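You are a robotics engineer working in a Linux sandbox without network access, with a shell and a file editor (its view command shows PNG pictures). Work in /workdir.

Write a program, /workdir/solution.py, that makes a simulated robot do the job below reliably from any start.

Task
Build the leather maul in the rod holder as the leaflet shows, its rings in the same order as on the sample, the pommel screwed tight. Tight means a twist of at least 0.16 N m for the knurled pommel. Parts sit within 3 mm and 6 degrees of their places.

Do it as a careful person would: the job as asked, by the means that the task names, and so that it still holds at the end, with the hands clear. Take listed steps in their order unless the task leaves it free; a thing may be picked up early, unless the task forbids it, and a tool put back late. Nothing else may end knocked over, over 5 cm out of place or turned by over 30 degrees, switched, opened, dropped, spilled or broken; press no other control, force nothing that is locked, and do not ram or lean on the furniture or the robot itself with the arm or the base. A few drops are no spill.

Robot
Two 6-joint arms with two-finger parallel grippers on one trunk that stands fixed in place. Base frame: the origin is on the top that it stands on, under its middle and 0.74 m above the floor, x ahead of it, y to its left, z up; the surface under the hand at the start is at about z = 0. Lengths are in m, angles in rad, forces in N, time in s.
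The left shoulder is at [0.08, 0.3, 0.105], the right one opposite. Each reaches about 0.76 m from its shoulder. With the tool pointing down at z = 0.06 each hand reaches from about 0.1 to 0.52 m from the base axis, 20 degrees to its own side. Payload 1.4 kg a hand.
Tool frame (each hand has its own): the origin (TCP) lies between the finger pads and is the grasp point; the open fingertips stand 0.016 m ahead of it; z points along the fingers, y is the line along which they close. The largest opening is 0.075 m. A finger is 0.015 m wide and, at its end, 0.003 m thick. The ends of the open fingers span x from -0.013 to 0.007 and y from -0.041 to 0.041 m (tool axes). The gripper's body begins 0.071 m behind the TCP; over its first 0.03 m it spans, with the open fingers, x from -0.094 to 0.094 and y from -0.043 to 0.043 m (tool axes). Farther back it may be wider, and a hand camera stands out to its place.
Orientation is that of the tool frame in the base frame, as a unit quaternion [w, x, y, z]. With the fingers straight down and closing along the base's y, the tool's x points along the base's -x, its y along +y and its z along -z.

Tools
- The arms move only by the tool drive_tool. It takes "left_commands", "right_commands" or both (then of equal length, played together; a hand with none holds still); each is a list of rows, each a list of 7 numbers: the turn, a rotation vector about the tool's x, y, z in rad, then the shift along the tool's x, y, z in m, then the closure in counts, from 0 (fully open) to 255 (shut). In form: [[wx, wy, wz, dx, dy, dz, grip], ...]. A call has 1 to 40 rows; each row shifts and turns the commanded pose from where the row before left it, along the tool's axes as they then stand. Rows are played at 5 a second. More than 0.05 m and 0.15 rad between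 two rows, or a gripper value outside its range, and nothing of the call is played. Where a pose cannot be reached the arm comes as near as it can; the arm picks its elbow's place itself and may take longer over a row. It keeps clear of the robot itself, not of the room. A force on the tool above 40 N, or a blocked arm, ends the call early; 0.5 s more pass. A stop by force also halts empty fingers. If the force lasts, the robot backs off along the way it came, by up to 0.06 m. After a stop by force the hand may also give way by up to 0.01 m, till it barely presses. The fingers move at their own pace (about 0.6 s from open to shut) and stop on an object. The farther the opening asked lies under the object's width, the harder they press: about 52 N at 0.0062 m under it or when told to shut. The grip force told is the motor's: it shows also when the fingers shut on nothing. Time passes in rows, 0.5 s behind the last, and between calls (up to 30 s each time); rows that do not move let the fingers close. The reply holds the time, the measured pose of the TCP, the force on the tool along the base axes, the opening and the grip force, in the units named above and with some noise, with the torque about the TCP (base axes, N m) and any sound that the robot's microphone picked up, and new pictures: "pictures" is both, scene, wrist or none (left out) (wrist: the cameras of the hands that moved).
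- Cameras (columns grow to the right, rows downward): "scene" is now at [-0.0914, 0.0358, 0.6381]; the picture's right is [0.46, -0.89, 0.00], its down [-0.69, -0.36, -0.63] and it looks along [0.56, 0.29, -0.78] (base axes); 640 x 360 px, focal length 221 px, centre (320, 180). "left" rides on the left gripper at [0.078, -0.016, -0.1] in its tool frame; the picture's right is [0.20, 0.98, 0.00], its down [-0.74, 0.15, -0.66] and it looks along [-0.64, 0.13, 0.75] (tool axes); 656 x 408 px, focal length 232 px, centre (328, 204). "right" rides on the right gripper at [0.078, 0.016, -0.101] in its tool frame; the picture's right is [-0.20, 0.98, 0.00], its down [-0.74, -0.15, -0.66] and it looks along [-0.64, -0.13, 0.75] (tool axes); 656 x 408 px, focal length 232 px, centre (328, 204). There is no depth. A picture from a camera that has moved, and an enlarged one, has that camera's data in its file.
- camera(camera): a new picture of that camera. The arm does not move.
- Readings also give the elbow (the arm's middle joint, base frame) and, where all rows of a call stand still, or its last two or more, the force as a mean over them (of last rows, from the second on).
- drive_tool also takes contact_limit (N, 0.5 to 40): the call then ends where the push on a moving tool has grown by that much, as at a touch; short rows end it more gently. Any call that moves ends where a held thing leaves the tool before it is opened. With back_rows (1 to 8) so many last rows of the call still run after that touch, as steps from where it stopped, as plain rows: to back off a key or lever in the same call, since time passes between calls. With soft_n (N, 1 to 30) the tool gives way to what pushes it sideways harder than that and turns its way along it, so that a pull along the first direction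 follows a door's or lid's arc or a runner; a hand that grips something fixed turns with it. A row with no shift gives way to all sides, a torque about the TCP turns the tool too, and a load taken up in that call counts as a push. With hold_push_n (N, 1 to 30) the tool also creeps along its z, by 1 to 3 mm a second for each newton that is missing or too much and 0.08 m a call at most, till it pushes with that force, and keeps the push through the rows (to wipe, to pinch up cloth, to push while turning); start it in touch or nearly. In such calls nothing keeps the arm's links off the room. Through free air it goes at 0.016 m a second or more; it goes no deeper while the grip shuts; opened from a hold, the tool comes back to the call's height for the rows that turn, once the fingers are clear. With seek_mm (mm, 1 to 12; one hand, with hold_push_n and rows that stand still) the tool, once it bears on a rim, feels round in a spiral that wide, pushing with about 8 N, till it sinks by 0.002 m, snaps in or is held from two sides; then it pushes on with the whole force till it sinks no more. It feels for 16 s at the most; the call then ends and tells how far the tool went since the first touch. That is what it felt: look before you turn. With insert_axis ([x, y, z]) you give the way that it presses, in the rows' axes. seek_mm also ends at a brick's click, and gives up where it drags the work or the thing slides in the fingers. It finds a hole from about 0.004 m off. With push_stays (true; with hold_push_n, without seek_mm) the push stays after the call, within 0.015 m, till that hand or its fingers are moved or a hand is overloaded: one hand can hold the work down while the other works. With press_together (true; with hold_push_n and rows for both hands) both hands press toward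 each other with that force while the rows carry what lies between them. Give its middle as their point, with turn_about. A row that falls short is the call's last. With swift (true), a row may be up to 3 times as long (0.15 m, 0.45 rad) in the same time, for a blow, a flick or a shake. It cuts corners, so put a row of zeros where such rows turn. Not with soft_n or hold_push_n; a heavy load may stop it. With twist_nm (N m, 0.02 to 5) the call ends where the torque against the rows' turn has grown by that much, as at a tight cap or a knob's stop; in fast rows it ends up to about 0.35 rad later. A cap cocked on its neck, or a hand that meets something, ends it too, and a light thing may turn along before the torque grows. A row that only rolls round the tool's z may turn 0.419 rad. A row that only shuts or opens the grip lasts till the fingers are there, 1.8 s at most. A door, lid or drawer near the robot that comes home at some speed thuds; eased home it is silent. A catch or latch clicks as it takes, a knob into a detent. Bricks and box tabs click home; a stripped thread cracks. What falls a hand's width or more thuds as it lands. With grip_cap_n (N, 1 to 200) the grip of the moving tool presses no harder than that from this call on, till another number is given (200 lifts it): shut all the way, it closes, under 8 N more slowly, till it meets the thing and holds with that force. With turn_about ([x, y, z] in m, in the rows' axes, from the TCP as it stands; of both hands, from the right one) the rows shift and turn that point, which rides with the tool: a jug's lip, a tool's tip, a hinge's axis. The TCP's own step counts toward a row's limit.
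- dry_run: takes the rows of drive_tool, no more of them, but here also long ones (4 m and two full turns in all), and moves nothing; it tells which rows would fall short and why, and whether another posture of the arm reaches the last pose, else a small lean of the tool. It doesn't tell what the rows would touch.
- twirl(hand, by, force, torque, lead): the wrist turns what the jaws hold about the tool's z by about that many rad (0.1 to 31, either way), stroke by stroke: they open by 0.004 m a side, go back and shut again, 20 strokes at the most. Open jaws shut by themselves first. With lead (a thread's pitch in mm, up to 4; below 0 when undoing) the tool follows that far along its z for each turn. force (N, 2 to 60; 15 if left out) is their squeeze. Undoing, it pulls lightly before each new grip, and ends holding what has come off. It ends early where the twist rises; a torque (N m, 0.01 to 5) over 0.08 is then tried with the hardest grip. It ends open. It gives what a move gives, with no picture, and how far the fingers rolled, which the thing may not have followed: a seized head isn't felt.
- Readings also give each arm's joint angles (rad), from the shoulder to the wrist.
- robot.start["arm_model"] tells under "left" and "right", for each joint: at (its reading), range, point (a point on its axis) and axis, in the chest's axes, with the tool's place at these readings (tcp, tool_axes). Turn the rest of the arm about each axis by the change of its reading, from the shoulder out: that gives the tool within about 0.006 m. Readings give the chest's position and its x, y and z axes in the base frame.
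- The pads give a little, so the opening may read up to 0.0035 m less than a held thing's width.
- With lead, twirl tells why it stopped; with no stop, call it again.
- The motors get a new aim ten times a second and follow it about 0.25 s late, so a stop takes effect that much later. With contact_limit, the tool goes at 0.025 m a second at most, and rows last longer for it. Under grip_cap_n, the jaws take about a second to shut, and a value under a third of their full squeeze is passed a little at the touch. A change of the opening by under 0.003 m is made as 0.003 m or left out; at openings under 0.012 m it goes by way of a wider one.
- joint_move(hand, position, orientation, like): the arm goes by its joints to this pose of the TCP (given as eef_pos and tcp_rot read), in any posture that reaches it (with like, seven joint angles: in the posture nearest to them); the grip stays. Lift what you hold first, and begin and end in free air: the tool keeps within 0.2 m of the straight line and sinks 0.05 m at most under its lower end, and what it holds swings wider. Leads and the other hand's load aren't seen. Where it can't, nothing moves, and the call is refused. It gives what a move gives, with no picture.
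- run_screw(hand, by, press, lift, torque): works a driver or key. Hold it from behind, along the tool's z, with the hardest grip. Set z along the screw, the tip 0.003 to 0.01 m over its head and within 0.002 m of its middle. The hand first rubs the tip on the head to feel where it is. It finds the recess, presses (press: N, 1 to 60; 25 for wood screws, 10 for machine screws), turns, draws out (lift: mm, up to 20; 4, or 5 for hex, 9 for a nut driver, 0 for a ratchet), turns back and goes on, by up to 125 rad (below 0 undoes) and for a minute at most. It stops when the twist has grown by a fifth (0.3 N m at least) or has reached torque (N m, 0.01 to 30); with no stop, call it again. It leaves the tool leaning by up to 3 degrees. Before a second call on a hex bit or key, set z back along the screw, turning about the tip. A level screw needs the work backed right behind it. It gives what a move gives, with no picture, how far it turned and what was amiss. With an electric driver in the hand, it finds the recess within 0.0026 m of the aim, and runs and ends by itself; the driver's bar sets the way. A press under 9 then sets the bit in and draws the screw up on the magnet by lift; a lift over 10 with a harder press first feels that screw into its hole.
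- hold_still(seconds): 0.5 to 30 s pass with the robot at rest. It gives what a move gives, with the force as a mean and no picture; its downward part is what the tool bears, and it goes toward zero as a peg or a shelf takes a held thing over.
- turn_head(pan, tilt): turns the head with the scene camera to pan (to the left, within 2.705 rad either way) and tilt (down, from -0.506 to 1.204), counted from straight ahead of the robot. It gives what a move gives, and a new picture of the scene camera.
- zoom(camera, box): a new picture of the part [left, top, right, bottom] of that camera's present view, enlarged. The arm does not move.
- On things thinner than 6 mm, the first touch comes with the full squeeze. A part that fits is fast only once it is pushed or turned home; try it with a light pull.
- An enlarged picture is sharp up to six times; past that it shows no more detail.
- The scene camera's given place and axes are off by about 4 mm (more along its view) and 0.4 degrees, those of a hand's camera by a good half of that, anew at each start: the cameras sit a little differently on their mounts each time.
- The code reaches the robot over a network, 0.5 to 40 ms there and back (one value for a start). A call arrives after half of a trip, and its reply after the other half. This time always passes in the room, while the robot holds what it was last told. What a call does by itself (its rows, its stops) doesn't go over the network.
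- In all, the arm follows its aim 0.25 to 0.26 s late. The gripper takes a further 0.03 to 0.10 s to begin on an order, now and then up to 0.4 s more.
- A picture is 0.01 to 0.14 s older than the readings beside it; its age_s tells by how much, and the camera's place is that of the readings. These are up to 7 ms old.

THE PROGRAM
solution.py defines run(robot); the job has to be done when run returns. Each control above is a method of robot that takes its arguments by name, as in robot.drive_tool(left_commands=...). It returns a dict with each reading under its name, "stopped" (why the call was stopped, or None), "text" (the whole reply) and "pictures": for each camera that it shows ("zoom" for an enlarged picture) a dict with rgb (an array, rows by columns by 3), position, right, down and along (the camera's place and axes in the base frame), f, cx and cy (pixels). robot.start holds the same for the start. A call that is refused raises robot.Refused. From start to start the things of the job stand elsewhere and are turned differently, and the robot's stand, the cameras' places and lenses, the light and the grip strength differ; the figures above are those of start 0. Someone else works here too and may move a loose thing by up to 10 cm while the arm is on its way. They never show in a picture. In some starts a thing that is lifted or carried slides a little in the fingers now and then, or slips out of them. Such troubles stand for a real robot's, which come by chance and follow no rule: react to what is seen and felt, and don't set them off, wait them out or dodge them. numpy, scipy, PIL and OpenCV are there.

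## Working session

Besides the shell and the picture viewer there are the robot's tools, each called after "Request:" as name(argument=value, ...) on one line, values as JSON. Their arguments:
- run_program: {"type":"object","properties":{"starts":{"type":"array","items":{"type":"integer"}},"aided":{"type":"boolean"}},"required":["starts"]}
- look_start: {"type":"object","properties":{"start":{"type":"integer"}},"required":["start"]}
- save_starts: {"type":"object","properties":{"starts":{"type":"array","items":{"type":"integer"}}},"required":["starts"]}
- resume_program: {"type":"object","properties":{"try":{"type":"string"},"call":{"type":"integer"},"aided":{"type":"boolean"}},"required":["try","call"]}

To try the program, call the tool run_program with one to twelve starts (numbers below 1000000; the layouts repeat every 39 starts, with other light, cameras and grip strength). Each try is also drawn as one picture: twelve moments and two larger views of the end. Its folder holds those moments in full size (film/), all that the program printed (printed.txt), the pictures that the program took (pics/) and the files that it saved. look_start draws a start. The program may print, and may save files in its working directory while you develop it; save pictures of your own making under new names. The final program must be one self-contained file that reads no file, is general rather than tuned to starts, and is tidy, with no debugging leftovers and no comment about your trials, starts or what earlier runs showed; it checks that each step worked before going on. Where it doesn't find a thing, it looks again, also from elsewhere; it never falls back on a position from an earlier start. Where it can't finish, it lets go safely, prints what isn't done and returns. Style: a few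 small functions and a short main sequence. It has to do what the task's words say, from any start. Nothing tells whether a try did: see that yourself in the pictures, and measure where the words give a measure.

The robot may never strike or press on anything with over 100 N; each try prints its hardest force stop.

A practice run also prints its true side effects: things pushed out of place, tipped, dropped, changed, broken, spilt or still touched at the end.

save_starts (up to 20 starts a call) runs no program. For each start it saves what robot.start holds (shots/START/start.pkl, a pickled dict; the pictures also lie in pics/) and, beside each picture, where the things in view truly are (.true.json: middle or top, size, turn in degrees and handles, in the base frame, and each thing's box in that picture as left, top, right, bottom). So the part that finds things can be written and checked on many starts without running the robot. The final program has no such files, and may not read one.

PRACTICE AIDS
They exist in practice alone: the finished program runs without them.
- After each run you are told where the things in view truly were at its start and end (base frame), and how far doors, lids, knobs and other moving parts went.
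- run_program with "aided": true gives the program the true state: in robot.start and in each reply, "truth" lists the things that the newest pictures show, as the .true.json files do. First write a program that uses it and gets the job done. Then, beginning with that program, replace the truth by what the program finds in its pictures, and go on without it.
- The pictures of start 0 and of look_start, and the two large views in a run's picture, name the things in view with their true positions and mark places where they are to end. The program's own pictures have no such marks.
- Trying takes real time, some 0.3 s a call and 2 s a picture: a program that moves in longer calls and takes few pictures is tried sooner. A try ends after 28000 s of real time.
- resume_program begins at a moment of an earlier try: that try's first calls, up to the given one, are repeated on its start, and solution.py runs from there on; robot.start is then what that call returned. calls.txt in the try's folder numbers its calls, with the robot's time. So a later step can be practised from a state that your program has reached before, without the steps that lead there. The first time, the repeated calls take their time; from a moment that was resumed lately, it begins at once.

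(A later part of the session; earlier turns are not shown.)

Request:
run_program(starts=[130,131,132,133,134,135,136,137,138,139,140,141], aided=true)

```text
start 130: the program ran to its end; ended at 11 s after 12 calls; force stops 0; side effects: none; picture: runs/020_start130/film.png
truly, at the start (base frame, m): rod holder middle [0.31, 0.157, 0.016], turned -90.0 degrees; maul rod middle [0.241, 0.576, 0.114], turned 16.0 degrees; rawhide disc middle [0.367, 0.585, 0.008], turned -77.0 degrees; rawhide disc middle [0.434, 0.42, 0.017], turned -118.0 degrees; rawhide disc middle [0.254, 0.302, 0.017], turned -90.0 degrees; rawhide disc middle [0.329, 0.347, 0.017], turned -90.0 degrees; brass collar middle [0.546, 0.645, 0.005], turned -144.0 degrees; leather ring middle [0.156, -0.093, 0.005], turned -162.0 degrees; leather ring middle [0.425, -0.142, 0.014], turned 9.0 degrees; leather ring middle [0.224, 0.045, 0.012], turned 154.0 degrees; leather ring middle [0.268, -0.032, 0.014], turned -74.0 degrees; leather ring middle [0.145, -0.182, 0.005], turned -124.0 degrees; leather ring middle [0.44, -0.064, 0.014], turned 38.0 degrees; leather ring middle [0.275, -0.263, 0.005], turned -9.0 degrees; leather ring middle [0.378, -0.054, 0.014], turned 89.0 degrees; leather ring middle [0.411, 0.036, 0.014], turned -85.0 degrees
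truly, at the end (base frame, m): rod holder middle [0.31, 0.157, 0.016], turned -90.0 degrees; maul rod middle [0.241, 0.576, 0.114], turned 16.0 degrees; rawhide disc middle [0.367, 0.585, 0.008], turned -77.0 degrees; rawhide disc middle [0.434, 0.42, 0.017], turned -118.0 degrees; rawhide disc middle [0.254, 0.302, 0.017], turned -90.0 degrees; rawhide disc middle [0.147, 0.386, 0.008], turned 11.0 degrees; rawhide disc middle [0.329, 0.347, 0.017], turned -90.0 degrees; brass collar middle [0.546, 0.645, 0.005], turned -144.0 degrees; leather ring middle [0.156, -0.093, 0.005], turned -162.0 degrees; leather ring middle [0.425, -0.142, 0.014], turned 9.0 degrees; leather ring middle [0.224, 0.045, 0.012], turned 154.0 degrees; leather ring middle [0.268, -0.032, 0.014], turned -74.0 degrees; leather ring middle [0.145, -0.182, 0.005], turned -124.0 degrees; leather ring middle [0.44, -0.064, 0.014], turned 38.0 degrees; leather ring middle [0.275, -0.263, 0.005], turned -9.0 degrees; leather ring middle [0.378, -0.054, 0.014], turned 89.0 degrees

start 131: the program ran to its end; ended at 11 s after 12 calls; force stops 0; side effects: none; picture: runs/020_start131/film.png
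truly, at the start (base frame, m): rod holder middle [0.31, -0.043, 0.016], turned -90.0 degrees; maul rod middle [0.47, 0.336, 0.114], turned 108.0 degrees; rawhide disc middle [0.361, 0.439, 0.008], turned 44.0 degrees; rawhide disc middle [0.143, 0.158, 0.008], turned 42.0 degrees; rawhide disc middle [0.254, 0.102, 0.017], turned -90.0 degrees; rawhide disc middle [0.333, 0.266, 0.017], turned -94.0 degrees; rawhide disc middle [0.329, 0.147, 0.017], turned -90.0 degrees; brass collar middle [0.435, 0.184, 0.014], turned 147.0 degrees; leather ring middle [0.453, -0.038, 0.005], turned -27.0 degrees; leather ring middle [0.446, -0.184, 0.012], turned 111.0 degrees; leather ring middle [0.435, -0.317, 0.014], turned 122.0 degrees; leather ring middle [0.425, -0.398, 0.014], turned -122.0 degrees; leather ring middle [0.232, -0.139, 0.011], turned 160.0 degrees; leather ring middle [0.155, -0.138, 0.005], turned -73.0 degrees; leather ring middle [0.317, -0.142, 0.012], turned -62.0 degrees; leather ring middle [0.147, -0.305, 0.005], turned 117.0 degrees
truly, at the end (base frame, m): rod holder middle [0.31, -0.043, 0.016], turned -90.0 degrees; maul rod middle [0.47, 0.336, 0.114], turned 108.0 degrees; rawhide disc middle [0.361, 0.439, 0.008], turned 44.0 degrees; rawhide disc middle [0.143, 0.158, 0.008], turned 42.0 degrees; rawhide disc middle [0.254, 0.102, 0.017], turned -90.0 degrees; rawhide disc middle [0.333, 0.266, 0.017], turned -94.0 degrees; rawhide disc middle [0.329, 0.147, 0.017], turned -90.0 degrees; brass collar middle [0.435, 0.184, 0.014], turned 147.0 degrees; leather ring middle [0.453, -0.038, 0.005], turned -27.0 degrees; leather ring middle [0.446, -0.184, 0.012], turned 111.0 degrees; leather ring middle [0.435, -0.317, 0.014], turned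 122.0 degrees; leather ring middle [0.425, -0.398, 0.014], turned -122.0 degrees; leather ring middle [0.232, -0.139, 0.011], turned 160.0 degrees; leather ring middle [0.155, -0.138, 0.005], turned -73.0 degrees; leather ring middle [0.317, -0.142, 0.012], turned -62.0 degrees; leather ring middle [0.147, -0.305, 0.005], turned 117.0 degrees

start 132: the program ran to its end; ended at 11 s after 12 calls; force stops 0; side effects: none; picture: runs/020_start132/film.png
truly, at the start (base frame, m): rod holder middle [0.31, 0.157, 0.016], turned -90.0 degrees; maul rod middle [0.324, 0.47, 0.123], turned 151.0 degrees; rawhide disc middle [0.227, 0.47, 0.017], turned -157.0 degrees; rawhide disc middle [0.28, 0.623, 0.008], turned -158.0 degrees; rawhide disc middle [0.254, 0.302, 0.017], turned -90.0 degrees; rawhide disc middle [0.519, 0.549, 0.008], turned -2.0 degrees; rawhide disc middle [0.329, 0.347, 0.017], turned -90.0 degrees; brass collar middle [0.376, 0.629, 0.005], turned 167.0 degrees; leather ring middle [0.145, -0.022, 0.005], turned -56.0 degrees; leather ring middle [0.171, -0.216, 0.005], turned 139.0 degrees; leather ring middle [0.231, -0.112, 0.014], turned 0.0 degrees; leather ring middle [0.277, -0.026, 0.014], turned -31.0 degrees; leather ring middle [0.45, -0.06, 0.012], turned -151.0 degrees; leather ring middle [0.388, -0.068, 0.014], turned 167.0 degrees; leather ring middle [0.421, 0.095, 0.005], turned 175.0 degrees; leather ring middle [0.493, -0.144, 0.005], turned -137.0 degrees
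truly, at the end (base frame, m): rod holder middle [0.31, 0.157, 0.016], turned -90.0 degrees; maul rod middle [0.324, 0.47, 0.123], turned 151.0 degrees; rawhide disc middle [0.227, 0.47, 0.017], turned -157.0 degrees; rawhide disc middle [0.28, 0.623, 0.008], turned -158.0 degrees; rawhide disc middle [0.254, 0.302, 0.017], turned -90.0 degrees; rawhide disc middle [0.519, 0.549, 0.008], turned -2.0 degrees; rawhide disc middle [0.329, 0.347, 0.017], turned -90.0 degrees; brass collar middle [0.376, 0.629, 0.005], turned 167.0 degrees; leather ring middle [0.145, -0.022, 0.005], turned -56.0 degrees; leather ring middle [0.171, -0.216, 0.005], turned 139.0 degrees; leather ring middle [0.231, -0.112, 0.014], turned 0.0 degrees; leather ring middle [0.277, -0.026, 0.014], turned -31.0 degrees; leather ring middle [0.45, -0.06, 0.012], turned -151.0 degrees; leather ring middle [0.388, -0.068, 0.014], turned 167.0 degrees; leather ring middle [0.421, 0.095, 0.005], turned 175.0 degrees; leather ring middle [0.493, -0.144, 0.005], turned -137.0 degrees

start 133: the program ran to its end; ended at 11 s after 12 calls; force stops 0; side effects: none; picture: runs/020_start133/film.png
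truly, at the start (base frame, m): rod holder middle [0.26, 0.207, 0.016], turned -90.0 degrees; maul rod middle [0.315, 0.591, 0.114], turned 79.0 degrees; rawhide disc middle [0.163, 0.468, 0.015], turned 172.0 degrees; rawhide disc middle [0.461, 0.62, 0.008], turned 76.0 degrees; rawhide disc middle [0.204, 0.352, 0.017], turned -90.0 degrees; rawhide disc middle [0.279, 0.487, 0.017], turned -90.0 degrees; rawhide disc middle [0.279, 0.397, 0.017], turned -90.0 degrees; brass collar middle [0.417, 0.453, 0.005], turned 83.0 degrees; leather ring middle [0.373, 0.085, 0.014], turned 9.0 degrees; leather ring middle [0.42, 0.184, 0.005], turned 25.0 degrees; leather ring middle [0.263, -0.21, 0.005], turned -65.0 degrees; leather ring middle [0.284, -0.12, 0.014], turned -55.0 degrees; leather ring middle [0.385, 0.028, 0.014], turned -4.0 degrees; leather ring middle [0.207, 0.07, 0.014], turned -74.0 degrees; leather ring middle [0.433, -0.09, 0.005], turned 88.0 degrees; leather ring middle [0.205, 0.011, 0.014], turned 120.0 degrees
truly, at the end (base frame, m): rod holder middle [0.26, 0.207, 0.016], turned -90.0 degrees; maul rod middle [0.315, 0.591, 0.114], turned 79.0 degrees; rawhide disc middle [0.163, 0.468, 0.015], turned 172.0 degrees; rawhide disc middle [0.461, 0.62, 0.008], turned 76.0 degrees; rawhide disc middle [0.204, 0.352, 0.017], turned -90.0 degrees; rawhide disc middle [0.279, 0.487, 0.017], turned -90.0 degrees; rawhide disc middle [0.279, 0.397, 0.017], turned -90.0 degrees; brass collar middle [0.417, 0.453, 0.005], turned 83.0 degrees; leather ring middle [0.373, 0.085, 0.014], turned 9.0 degrees; leather ring middle [0.42, 0.184, 0.005], turned 25.0 degrees; leather ring middle [0.263, -0.21, 0.005], turned -65.0 degrees; leather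 ring middle [0.284, -0.12, 0.014], turned -55.0 degrees; leather ring middle [0.385, 0.028, 0.014], turned -4.0 degrees; leather ring middle [0.207, 0.07, 0.014], turned -74.0 degrees; leather ring middle [0.433, -0.09, 0.005], turned 88.0 degrees; leather ring middle [0.205, 0.011, 0.014], turned 120.0 degrees

start 134: the program ran to its end; ended at 11 s after 12 calls; force stops 0; side effects: none; picture: runs/020_start134/film.png
truly, at the start (base frame, m): rod holder middle [0.31, 0.157, 0.016], turned -90.0 degrees; maul rod middle [0.334, 0.432, 0.123], turned 57.0 degrees; rawhide disc middle [0.432, 0.599, 0.008], turned 162.0 degrees; rawhide disc middle [0.19, 0.354, 0.008], turned -54.0 degrees; rawhide disc middle [0.147, 0.064, 0.008], turned -177.0 degrees; rawhide disc middle [0.321, 0.606, 0.008], turned -136.0 degrees; rawhide disc middle [0.329, 0.347, 0.017], turned -90.0 degrees; brass collar middle [0.468, 0.435, 0.005], turned -164.0 degrees; leather ring middle [0.438, 0.106, 0.005], turned -40.0 degrees; leather ring middle [0.451, 0.176, 0.005], turned 118.0 degrees; leather ring middle [0.262, -0.064, 0.014], turned -31.0 degrees; leather ring middle [0.102, -0.029, 0.005], turned -102.0 degrees; leather ring middle [0.117, -0.131, 0.005], turned 87.0 degrees; leather ring middle [0.181, -0.258, 0.005], turned 88.0 degrees; leather ring middle [0.282, -0.271, 0.005], turned 37.0 degrees; leather ring middle [0.452, -0.086, 0.01], turned -95.0 degrees
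truly, at the end (base frame, m): rod holder middle [0.31, 0.157, 0.016], turned -90.0 degrees; maul rod middle [0.334, 0.432, 0.123], turned 57.0 degrees; rawhide disc middle [0.432, 0.599, 0.008], turned 162.0 degrees; rawhide disc middle [0.19, 0.354, 0.008], turned -54.0 degrees; rawhide disc middle [0.147, 0.064, 0.008], turned -177.0 degrees; rawhide disc middle [0.321, 0.606, 0.008], turned -136.0 degrees; rawhide disc middle [0.329, 0.347, 0.017], turned -90.0 degrees; brass collar middle [0.468, 0.435, 0.005], turned -164.0 degrees; leather ring middle [0.438, 0.106, 0.005], turned -40.0 degrees; leather ring middle [0.451, 0.176, 0.005], turned 118.0 degrees; leather ring middle [0.262, -0.064, 0.014], turned -31.0 degrees; leather ring middle [0.102, -0.029, 0.005], turned -102.0 degrees; leather ring middle [0.117, -0.131, 0.005], turned 87.0 degrees; leather ring middle [0.181, -0.258, 0.005], turned 88.0 degrees; leather ring middle [0.282, -0.271, 0.005], turned 37.0 degrees; leather ring middle [0.452, -0.086, 0.01], turned -95.0 degrees

start 135: the program ran to its end; ended at 11 s after 12 calls; force stops 0; side effects: none; picture: runs/020_start135/film.png
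truly, at the start (base frame, m): rod holder middle [0.31, 0.157, 0.016], turned -90.0 degrees; maul rod middle [0.406, 0.626, 0.016], turned -8.0 degrees; rawhide disc middle [0.247, 0.504, 0.017], turned -176.0 degrees; rawhide disc middle [0.234, 0.379, 0.017], turned -113.0 degrees; rawhide disc middle [0.254, 0.301, 0.017], turned -90.0 degrees; rawhide disc middle [0.408, 0.374, 0.017], turned 173.0 degrees; rawhide disc middle [0.329, 0.346, 0.017], turned -90.0 degrees; brass collar middle [0.372, 0.655, 0.005], turned 155.0 degrees; leather ring middle [0.434, 0.127, 0.005], turned 47.0 degrees; leather ring middle [0.147, 0.105, 0.005], turned 110.0 degrees; leather ring middle [0.379, 0.041, 0.014], turned -47.0 degrees; leather ring middle [0.34, -0.04, 0.014], turned 96.0 degrees; leather ring middle [0.478, -0.15, 0.005], turned 112.0 degrees; leather ring middle [0.225, -0.187, 0.014], turned -161.0 degrees; leather ring middle [0.095, 0.021, 0.005], turned -6.0 degrees; leather ring middle [0.424, -0.015, 0.014], turned 1.0 degrees
truly, at the end (base frame, m): rod holder middle [0.31, 0.157, 0.016], turned -90.0 degrees; maul rod middle [0.406, 0.626, 0.016], turned -8.0 degrees; rawhide disc middle [0.247, 0.504, 0.017], turned -176.0 degrees; rawhide disc middle [0.234, 0.379, 0.017], turned -113.0 degrees; rawhide disc middle [0.254, 0.301, 0.017], turned -90.0 degrees; rawhide disc middle [0.408, 0.374, 0.017], turned 173.0 degrees; rawhide disc middle [0.329, 0.346, 0.017], turned -90.0 degrees; brass collar middle [0.372, 0.655, 0.005], turned 155.0 degrees; leather ring middle [0.434, 0.127, 0.005], turned 47.0 degrees; leather ring middle [0.147, 0.105, 0.005], turned 110.0 degrees; leather ring middle [0.379, 0.041, 0.014], turned -47.0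 degrees; leather ring middle [0.34, -0.04, 0.014], turned 96.0 degrees; leather ring middle [0.478, -0.15, 0.005], turned 112.0 degrees; leather ring middle [0.225, -0.187, 0.014], turned -161.0 degrees; leather ring middle [0.095, 0.021, 0.005], turned -6.0 degrees; leather ring middle [0.424, -0.015, 0.014], turned 1.0 degrees

start 136: the program ran to its end; ended at 11 s after 12 calls; force stops 0; side effects: none; picture: runs/020_start136/film.png
truly, at the start (base frame, m): rod holder middle [0.31, 0.107, 0.016], turned -90.0 degrees; maul rod middle [0.174, 0.46, 0.114], turned 170.0 degrees; rawhide disc middle [0.481, 0.546, 0.008], turned 119.0 degrees; rawhide disc middle [0.254, 0.342, 0.017], turned -90.0 degrees; rawhide disc middle [0.254, 0.252, 0.017], turned -90.0 degrees; rawhide disc middle [0.427, 0.351, 0.017], turned -20.0 degrees; rawhide disc middle [0.329, 0.297, 0.017], turned -90.0 degrees; brass collar middle [0.346, 0.54, 0.005], turned 28.0 degrees; leather ring middle [0.381, -0.319, 0.005], turned -96.0 degrees; leather ring middle [0.258, -0.191, 0.014], turned -61.0 degrees; leather ring middle [0.402, -0.239, 0.014], turned -108.0 degrees; leather ring middle [0.466, -0.3, 0.005], turned -176.0 degrees; leather ring middle [0.331, -0.055, 0.014], turned -40.0 degrees; leather ring middle [0.32, -0.292, 0.005], turned 40.0 degrees; leather ring middle [0.489, -0.197, 0.005], turned -54.0 degrees; leather ring middle [0.157, -0.09, 0.005], turned 170.0 degrees
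truly, at the end (base frame, m): rod holder middle [0.31, 0.107, 0.016], turned -90.0 degrees; maul rod middle [0.174, 0.46, 0.114], turned 170.0 degrees; rawhide disc middle [0.481, 0.546, 0.008], turned 119.0 degrees; rawhide disc middle [0.254, 0.342, 0.017], turned -90.0 degrees; rawhide disc middle [0.254, 0.252, 0.017], turned -90.0 degrees; rawhide disc middle [0.427, 0.351, 0.017], turned -20.0 degrees; rawhide disc middle [0.329, 0.297, 0.017], turned -90.0 degrees; brass collar middle [0.346, 0.54, 0.005], turned 28.0 degrees; leather ring middle [0.381, -0.319, 0.005], turned -96.0 degrees; leather ring middle [0.258, -0.191, 0.014], turned -61.0 degrees; leather ring middle [0.402, -0.239, 0.014], turned -108.0 degrees; leather ring middle [0.466, -0.3, 0.005], turned -176.0 degrees; leather ring middle [0.331, -0.055, 0.014], turned -40.0 degrees; leather ring middle [0.32, -0.292, 0.005], turned 40.0 degrees; leather ring middle [0.489, -0.197, 0.005], turned -54.0 degrees; leather ring middle [0.157, -0.09, 0.005], turned 170.0 degrees

start 137: the program ran to its end; ended at 11 s after 12 calls; force stops 0; side effects: none; picture: runs/020_start137/film.png
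truly, at the start (base frame, m): rod holder middle [0.26, 0.207, 0.016], turned -90.0 degrees; maul rod middle [0.322, 0.621, 0.114], turned 127.0 degrees; rawhide disc middle [0.202, 0.58, 0.015], turned 129.0 degrees; rawhide disc middle [0.129, 0.462, 0.008], turned -140.0 degrees; rawhide disc middle [0.204, 0.352, 0.017], turned -90.0 degrees; rawhide disc middle [0.445, 0.451, 0.008], turned -52.0 degrees; rawhide disc middle [0.279, 0.397, 0.017], turned -90.0 degrees; brass collar middle [0.444, 0.555, 0.005], turned -69.0 degrees; leather ring middle [0.185, 0.032, 0.014], turned 172.0 degrees; leather ring middle [0.374, 0.062, 0.014], turned 70.0 degrees; leather ring middle [0.427, -0.086, 0.005], turned -67.0 degrees; leather ring middle [0.034, 0.109, 0.005], turned 60.0 degrees; leather ring middle [0.393, -0.016, 0.014], turned 122.0 degrees; leather ring middle [0.402, -0.178, 0.005], turned 80.0 degrees; leather ring middle [0.337, -0.2, 0.005], turned -66.0 degrees; leather ring middle [0.316, 0.031, 0.014], turned -81.0 degrees
truly, at the end (base frame, m): rod holder middle [0.26, 0.207, 0.016], turned -90.0 degrees; maul rod middle [0.322, 0.621, 0.114], turned 127.0 degrees; rawhide disc middle [0.202, 0.58, 0.015], turned 129.0 degrees; rawhide disc middle [0.129, 0.462, 0.008], turned -140.0 degrees; rawhide disc middle [0.204, 0.352, 0.017], turned -90.0 degrees; rawhide disc middle [0.445, 0.451, 0.008], turned -52.0 degrees; rawhide disc middle [0.279, 0.397, 0.017], turned -90.0 degrees; brass collar middle [0.444, 0.555, 0.005], turned -69.0 degrees; leather ring middle [0.185, 0.032, 0.014], turned 172.0 degrees; leather ring middle [0.374, 0.062, 0.014], turned 70.0 degrees; leather ring middle [0.427, -0.086, 0.005], turned -67.0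 degrees; leather ring middle [0.034, 0.109, 0.005], turned 60.0 degrees; leather ring middle [0.393, -0.016, 0.014], turned 122.0 degrees; leather ring middle [0.402, -0.178, 0.005], turned 80.0 degrees; leather ring middle [0.337, -0.2, 0.005], turned -66.0 degrees; leather ring middle [0.316, 0.031, 0.014], turned -81.0 degrees

start 138: the program ran to its end; ended at 11 s after 12 calls; force stops 0; side effects: none; picture: runs/020_start138/film.png
truly, at the start (base frame, m): rod holder middle [0.31, 0.157, 0.016], turned -90.0 degrees; maul rod middle [0.257, 0.385, 0.123], turned 76.0 degrees; rawhide disc middle [0.487, 0.621, 0.008], turned 74.0 degrees; rawhide disc middle [0.254, 0.302, 0.017], turned -90.0 degrees; rawhide disc middle [0.336, 0.676, 0.008], turned -149.0 degrees; rawhide disc middle [0.329, 0.347, 0.017], turned -90.0 degrees; brass collar middle [0.292, 0.493, 0.014], turned 145.0 degrees; leather ring middle [0.512, -0.239, 0.005], turned -57.0 degrees; leather ring middle [0.217, -0.12, 0.013], turned 42.0 degrees; leather ring middle [0.178, 0.096, 0.005], turned -75.0 degrees; leather ring middle [0.136, 0.03, 0.005], turned 104.0 degrees; leather ring middle [0.268, -0.016, 0.014], turned -100.0 degrees; leather ring middle [0.262, -0.201, 0.014], turned 52.0 degrees; leather ring middle [0.423, 0.027, 0.014], turned 84.0 degrees; leather ring middle [0.514, -0.136, 0.005], turned -93.0 degrees; leather ring middle [0.34, -0.006, 0.014], turned 123.0 degrees
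truly, at the end (base frame, m): rod holder middle [0.31, 0.157, 0.016], turned -90.0 degrees; maul rod middle [0.257, 0.385, 0.123], turned 76.0 degrees; rawhide disc middle [0.487, 0.621, 0.008], turned 74.0 degrees; rawhide disc middle [0.166, 0.368, 0.008], turned -10.0 degrees; rawhide disc middle [0.254, 0.302, 0.017], turned -90.0 degrees; rawhide disc middle [0.336, 0.676, 0.008], turned -149.0 degrees; rawhide disc middle [0.329, 0.347, 0.017], turned -90.0 degrees; brass collar middle [0.292, 0.493, 0.014], turned 145.0 degrees; leather ring middle [0.512, -0.239, 0.005], turned -57.0 degrees; leather ring middle [0.217, -0.12, 0.013], turned 42.0 degrees; leather ring middle [0.178, 0.096, 0.005], turned -75.0 degrees; leather ring middle [0.136, 0.03, 0.005], turned 104.0 degrees; leather ring middle [0.268, -0.016, 0.014], turned -100.0 degrees; leather ring middle [0.262, -0.201, 0.014], turned 52.0 degrees; leather ring middle [0.423, 0.027, 0.014], turned 84.0 degrees; leather ring middle [0.514, -0.136, 0.005], turned -93.0 degrees

start 139: the program ran to its end; ended at 8 s after 12 calls; force stops 0; side effects: none; picture: runs/020_start139/film.png
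truly, at the start (base frame, m): rod holder middle [0.31, -0.043, 0.016], turned -90.0 degrees; maul rod middle [0.182, 0.321, 0.114], turned -56.0 degrees; rawhide disc middle [0.472, 0.414, 0.008], turned -62.0 degrees; rawhide disc middle [0.155, 0.152, 0.008], turned 58.0 degrees; rawhide disc middle [0.254, 0.102, 0.017], turned -90.0 degrees; rawhide disc middle [0.474, 0.315, 0.008], turned -170.0 degrees; rawhide disc middle [0.329, 0.147, 0.017], turned -90.0 degrees; brass collar middle [0.43, 0.234, 0.014], turned -124.0 degrees; leather ring middle [0.422, -0.216, 0.014], turned 157.0 degrees; leather ring middle [0.258, -0.402, 0.014], turned 101.0 degrees; leather ring middle [0.452, -0.456, 0.005], turned 140.0 degrees; leather ring middle [0.362, -0.148, 0.014], turned -42.0 degrees; leather ring middle [0.18, -0.168, 0.005], turned 88.0 degrees; leather ring middle [0.501, -0.361, 0.005], turned 77.0 degrees; leather ring middle [0.076, -0.162, 0.005], turned 144.0 degrees; leather ring middle [0.333, -0.247, 0.014], turned -15.0 degrees
truly, at the end (base frame, m): rod holder middle [0.31, -0.043, 0.016], turned -90.0 degrees; maul rod middle [0.182, 0.321, 0.114], turned -56.0 degrees; rawhide disc middle [0.472, 0.414, 0.008], turned -62.0 degrees; rawhide disc middle [0.155, 0.152, 0.008], turned 58.0 degrees; rawhide disc middle [0.254, 0.102, 0.017], turned -90.0 degrees; rawhide disc middle [0.474, 0.315, 0.008], turned -170.0 degrees; rawhide disc middle [0.329, 0.147, 0.017], turned -90.0 degrees; brass collar middle [0.43, 0.234, 0.014], turned -124.0 degrees; leather ring middle [0.422, -0.216, 0.014], turned 157.0 degrees; leather ring middle [0.258, -0.402, 0.014], turned 101.0 degrees; leather ring middle [0.452, -0.456, 0.005], turned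 140.0 degrees; leather ring middle [0.362, -0.148, 0.014], turned -42.0 degrees; leather ring middle [0.18, -0.168, 0.005], turned 88.0 degrees; leather ring middle [0.501, -0.361, 0.005], turned 77.0 degrees; leather ring middle [0.076, -0.162, 0.005], turned 144.0 degrees; leather ring middle [0.333, -0.247, 0.014], turned -15.0 degrees
stopped in row 5 (right hand): the arm was blocked; the commanded pose is now the measured one

start 140: the program ran to its end; ended at 11 s after 12 calls; force stops 0; side effects: none; picture: runs/020_start140/film.png
truly, at the start (base frame, m): rod holder middle [0.31, 0.207, 0.016], turned -90.0 degrees; maul rod middle [0.451, 0.597, 0.114], turned -42.0 degrees; rawhide disc middle [0.422, 0.472, 0.017], turned 115.0 degrees; rawhide disc middle [0.259, 0.527, 0.017], turned -94.0 degrees; rawhide disc middle [0.254, 0.352, 0.017], turned -90.0 degrees; rawhide disc middle [0.3, 0.665, 0.008], turned 157.0 degrees; rawhide disc middle [0.329, 0.397, 0.017], turned -90.0 degrees; brass collar middle [0.137, 0.437, 0.005], turned 174.0 degrees; leather ring middle [0.293, -0.217, 0.005], turned 167.0 degrees; leather ring middle [0.27, -0.13, 0.014], turned -173.0 degrees; leather ring middle [0.212, 0.123, 0.005], turned 108.0 degrees; leather ring middle [0.255, -0.073, 0.014], turned -131.0 degrees; leather ring middle [0.126, 0.029, 0.005], turned -163.0 degrees; leather ring middle [0.493, -0.139, 0.005], turned 25.0 degrees; leather ring middle [0.344, 0.092, 0.014], turned 103.0 degrees; leather ring middle [0.408, -0.018, 0.014], turned -80.0 degrees
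truly, at the end (base frame, m): rod holder middle [0.31, 0.207, 0.016], turned -90.0 degrees; maul rod middle [0.451, 0.597, 0.114], turned -42.0 degrees; rawhide disc middle [0.422, 0.472, 0.017], turned 115.0 degrees; rawhide disc middle [0.259, 0.527, 0.017], turned -94.0 degrees; rawhide disc middle [0.254, 0.352, 0.017], turned -90.0 degrees; rawhide disc middle [0.3, 0.665, 0.008], turned 157.0 degrees; rawhide disc middle [0.329, 0.397, 0.017], turned -90.0 degrees; brass collar middle [0.137, 0.437, 0.005], turned 174.0 degrees; leather ring middle [0.293, -0.217, 0.005], turned 167.0 degrees; leather ring middle [0.27, -0.13, 0.014], turned -173.0 degrees; leather ring middle [0.212, 0.123, 0.005], turned 108.0 degrees; leather ring middle [0.255, -0.073, 0.014], turned -131.0 degrees; leather ring middle [0.126, 0.029, 0.005], turned -163.0 degrees; leather ring middle [0.493, -0.139, 0.005], turned 25.0 degrees; leather ring middle [0.344, 0.092, 0.014], turned 103.0 degrees; leather ring middle [0.408, -0.018, 0.014], turned -80.0 degrees

start 141: the program ran to its end; ended at 11 s after 12 calls; force stops 0; side effects: none; picture: runs/020_start141/film.png
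truly, at the start (base frame, m): rod holder middle [0.31, 0.157, 0.016], turned -90.0 degrees; maul rod middle [0.42, 0.577, 0.114], turned -134.0 degrees; rawhide disc middle [0.48, 0.43, 0.008], turned -45.0 degrees; rawhide disc middle [0.172, 0.068, 0.008], turned 122.0 degrees; rawhide disc middle [0.23, 0.582, 0.008], turned 84.0 degrees; rawhide disc middle [0.329, 0.347, 0.017], turned -90.0 degrees; brass collar middle [0.336, 0.628, 0.005], turned 36.0 degrees; leather ring middle [0.128, -0.037, 0.005], turned -109.0 degrees; leather ring middle [0.418, -0.086, 0.014], turned 101.0 degrees; leather ring middle [0.506, -0.118, 0.005], turned 4.0 degrees; leather ring middle [0.289, -0.014, 0.014], turned 145.0 degrees; leather ring middle [0.384, 0.022, 0.014], turned 160.0 degrees; leather ring middle [0.325, -0.254, 0.005], turned -74.0 degrees; leather ring middle [0.111, -0.153, 0.005], turned -125.0 degrees; leather ring middle [0.278, -0.126, 0.014], turned -169.0 degrees; leather ring middle [0.435, -0.271, 0.005], turned 49.0 degrees
truly, at the end (base frame, m): rod holder middle [0.31, 0.157, 0.016], turned -90.0 degrees; maul rod middle [0.42, 0.577, 0.114], turned -134.0 degrees; rawhide disc middle [0.48, 0.43, 0.008], turned -45.0 degrees; rawhide disc middle [0.221, 0.465, 0.017], turned 140.0 degrees; rawhide disc middle [0.172, 0.068, 0.008], turned 122.0 degrees; rawhide disc middle [0.23, 0.582, 0.008], turned 84.0 degrees; rawhide disc middle [0.329, 0.347, 0.017], turned -90.0 degrees; brass collar middle [0.336, 0.628, 0.005], turned 36.0 degrees; leather ring middle [0.128, -0.037, 0.005], turned -109.0 degrees; leather ring middle [0.418, -0.086, 0.014], turned 101.0 degrees; leather ring middle [0.506, -0.118, 0.005], turned 4.0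 degrees; leather ring middle [0.289, -0.014, 0.014], turned 145.0 degrees; leather ring middle [0.384, 0.022, 0.014], turned 160.0 degrees; leather ring middle [0.325, -0.254, 0.005], turned -74.0 degrees; leather ring middle [0.111, -0.153, 0.005], turned -125.0 degrees; leather ring middle [0.278, -0.126, 0.014], turned -169.0 degrees
```

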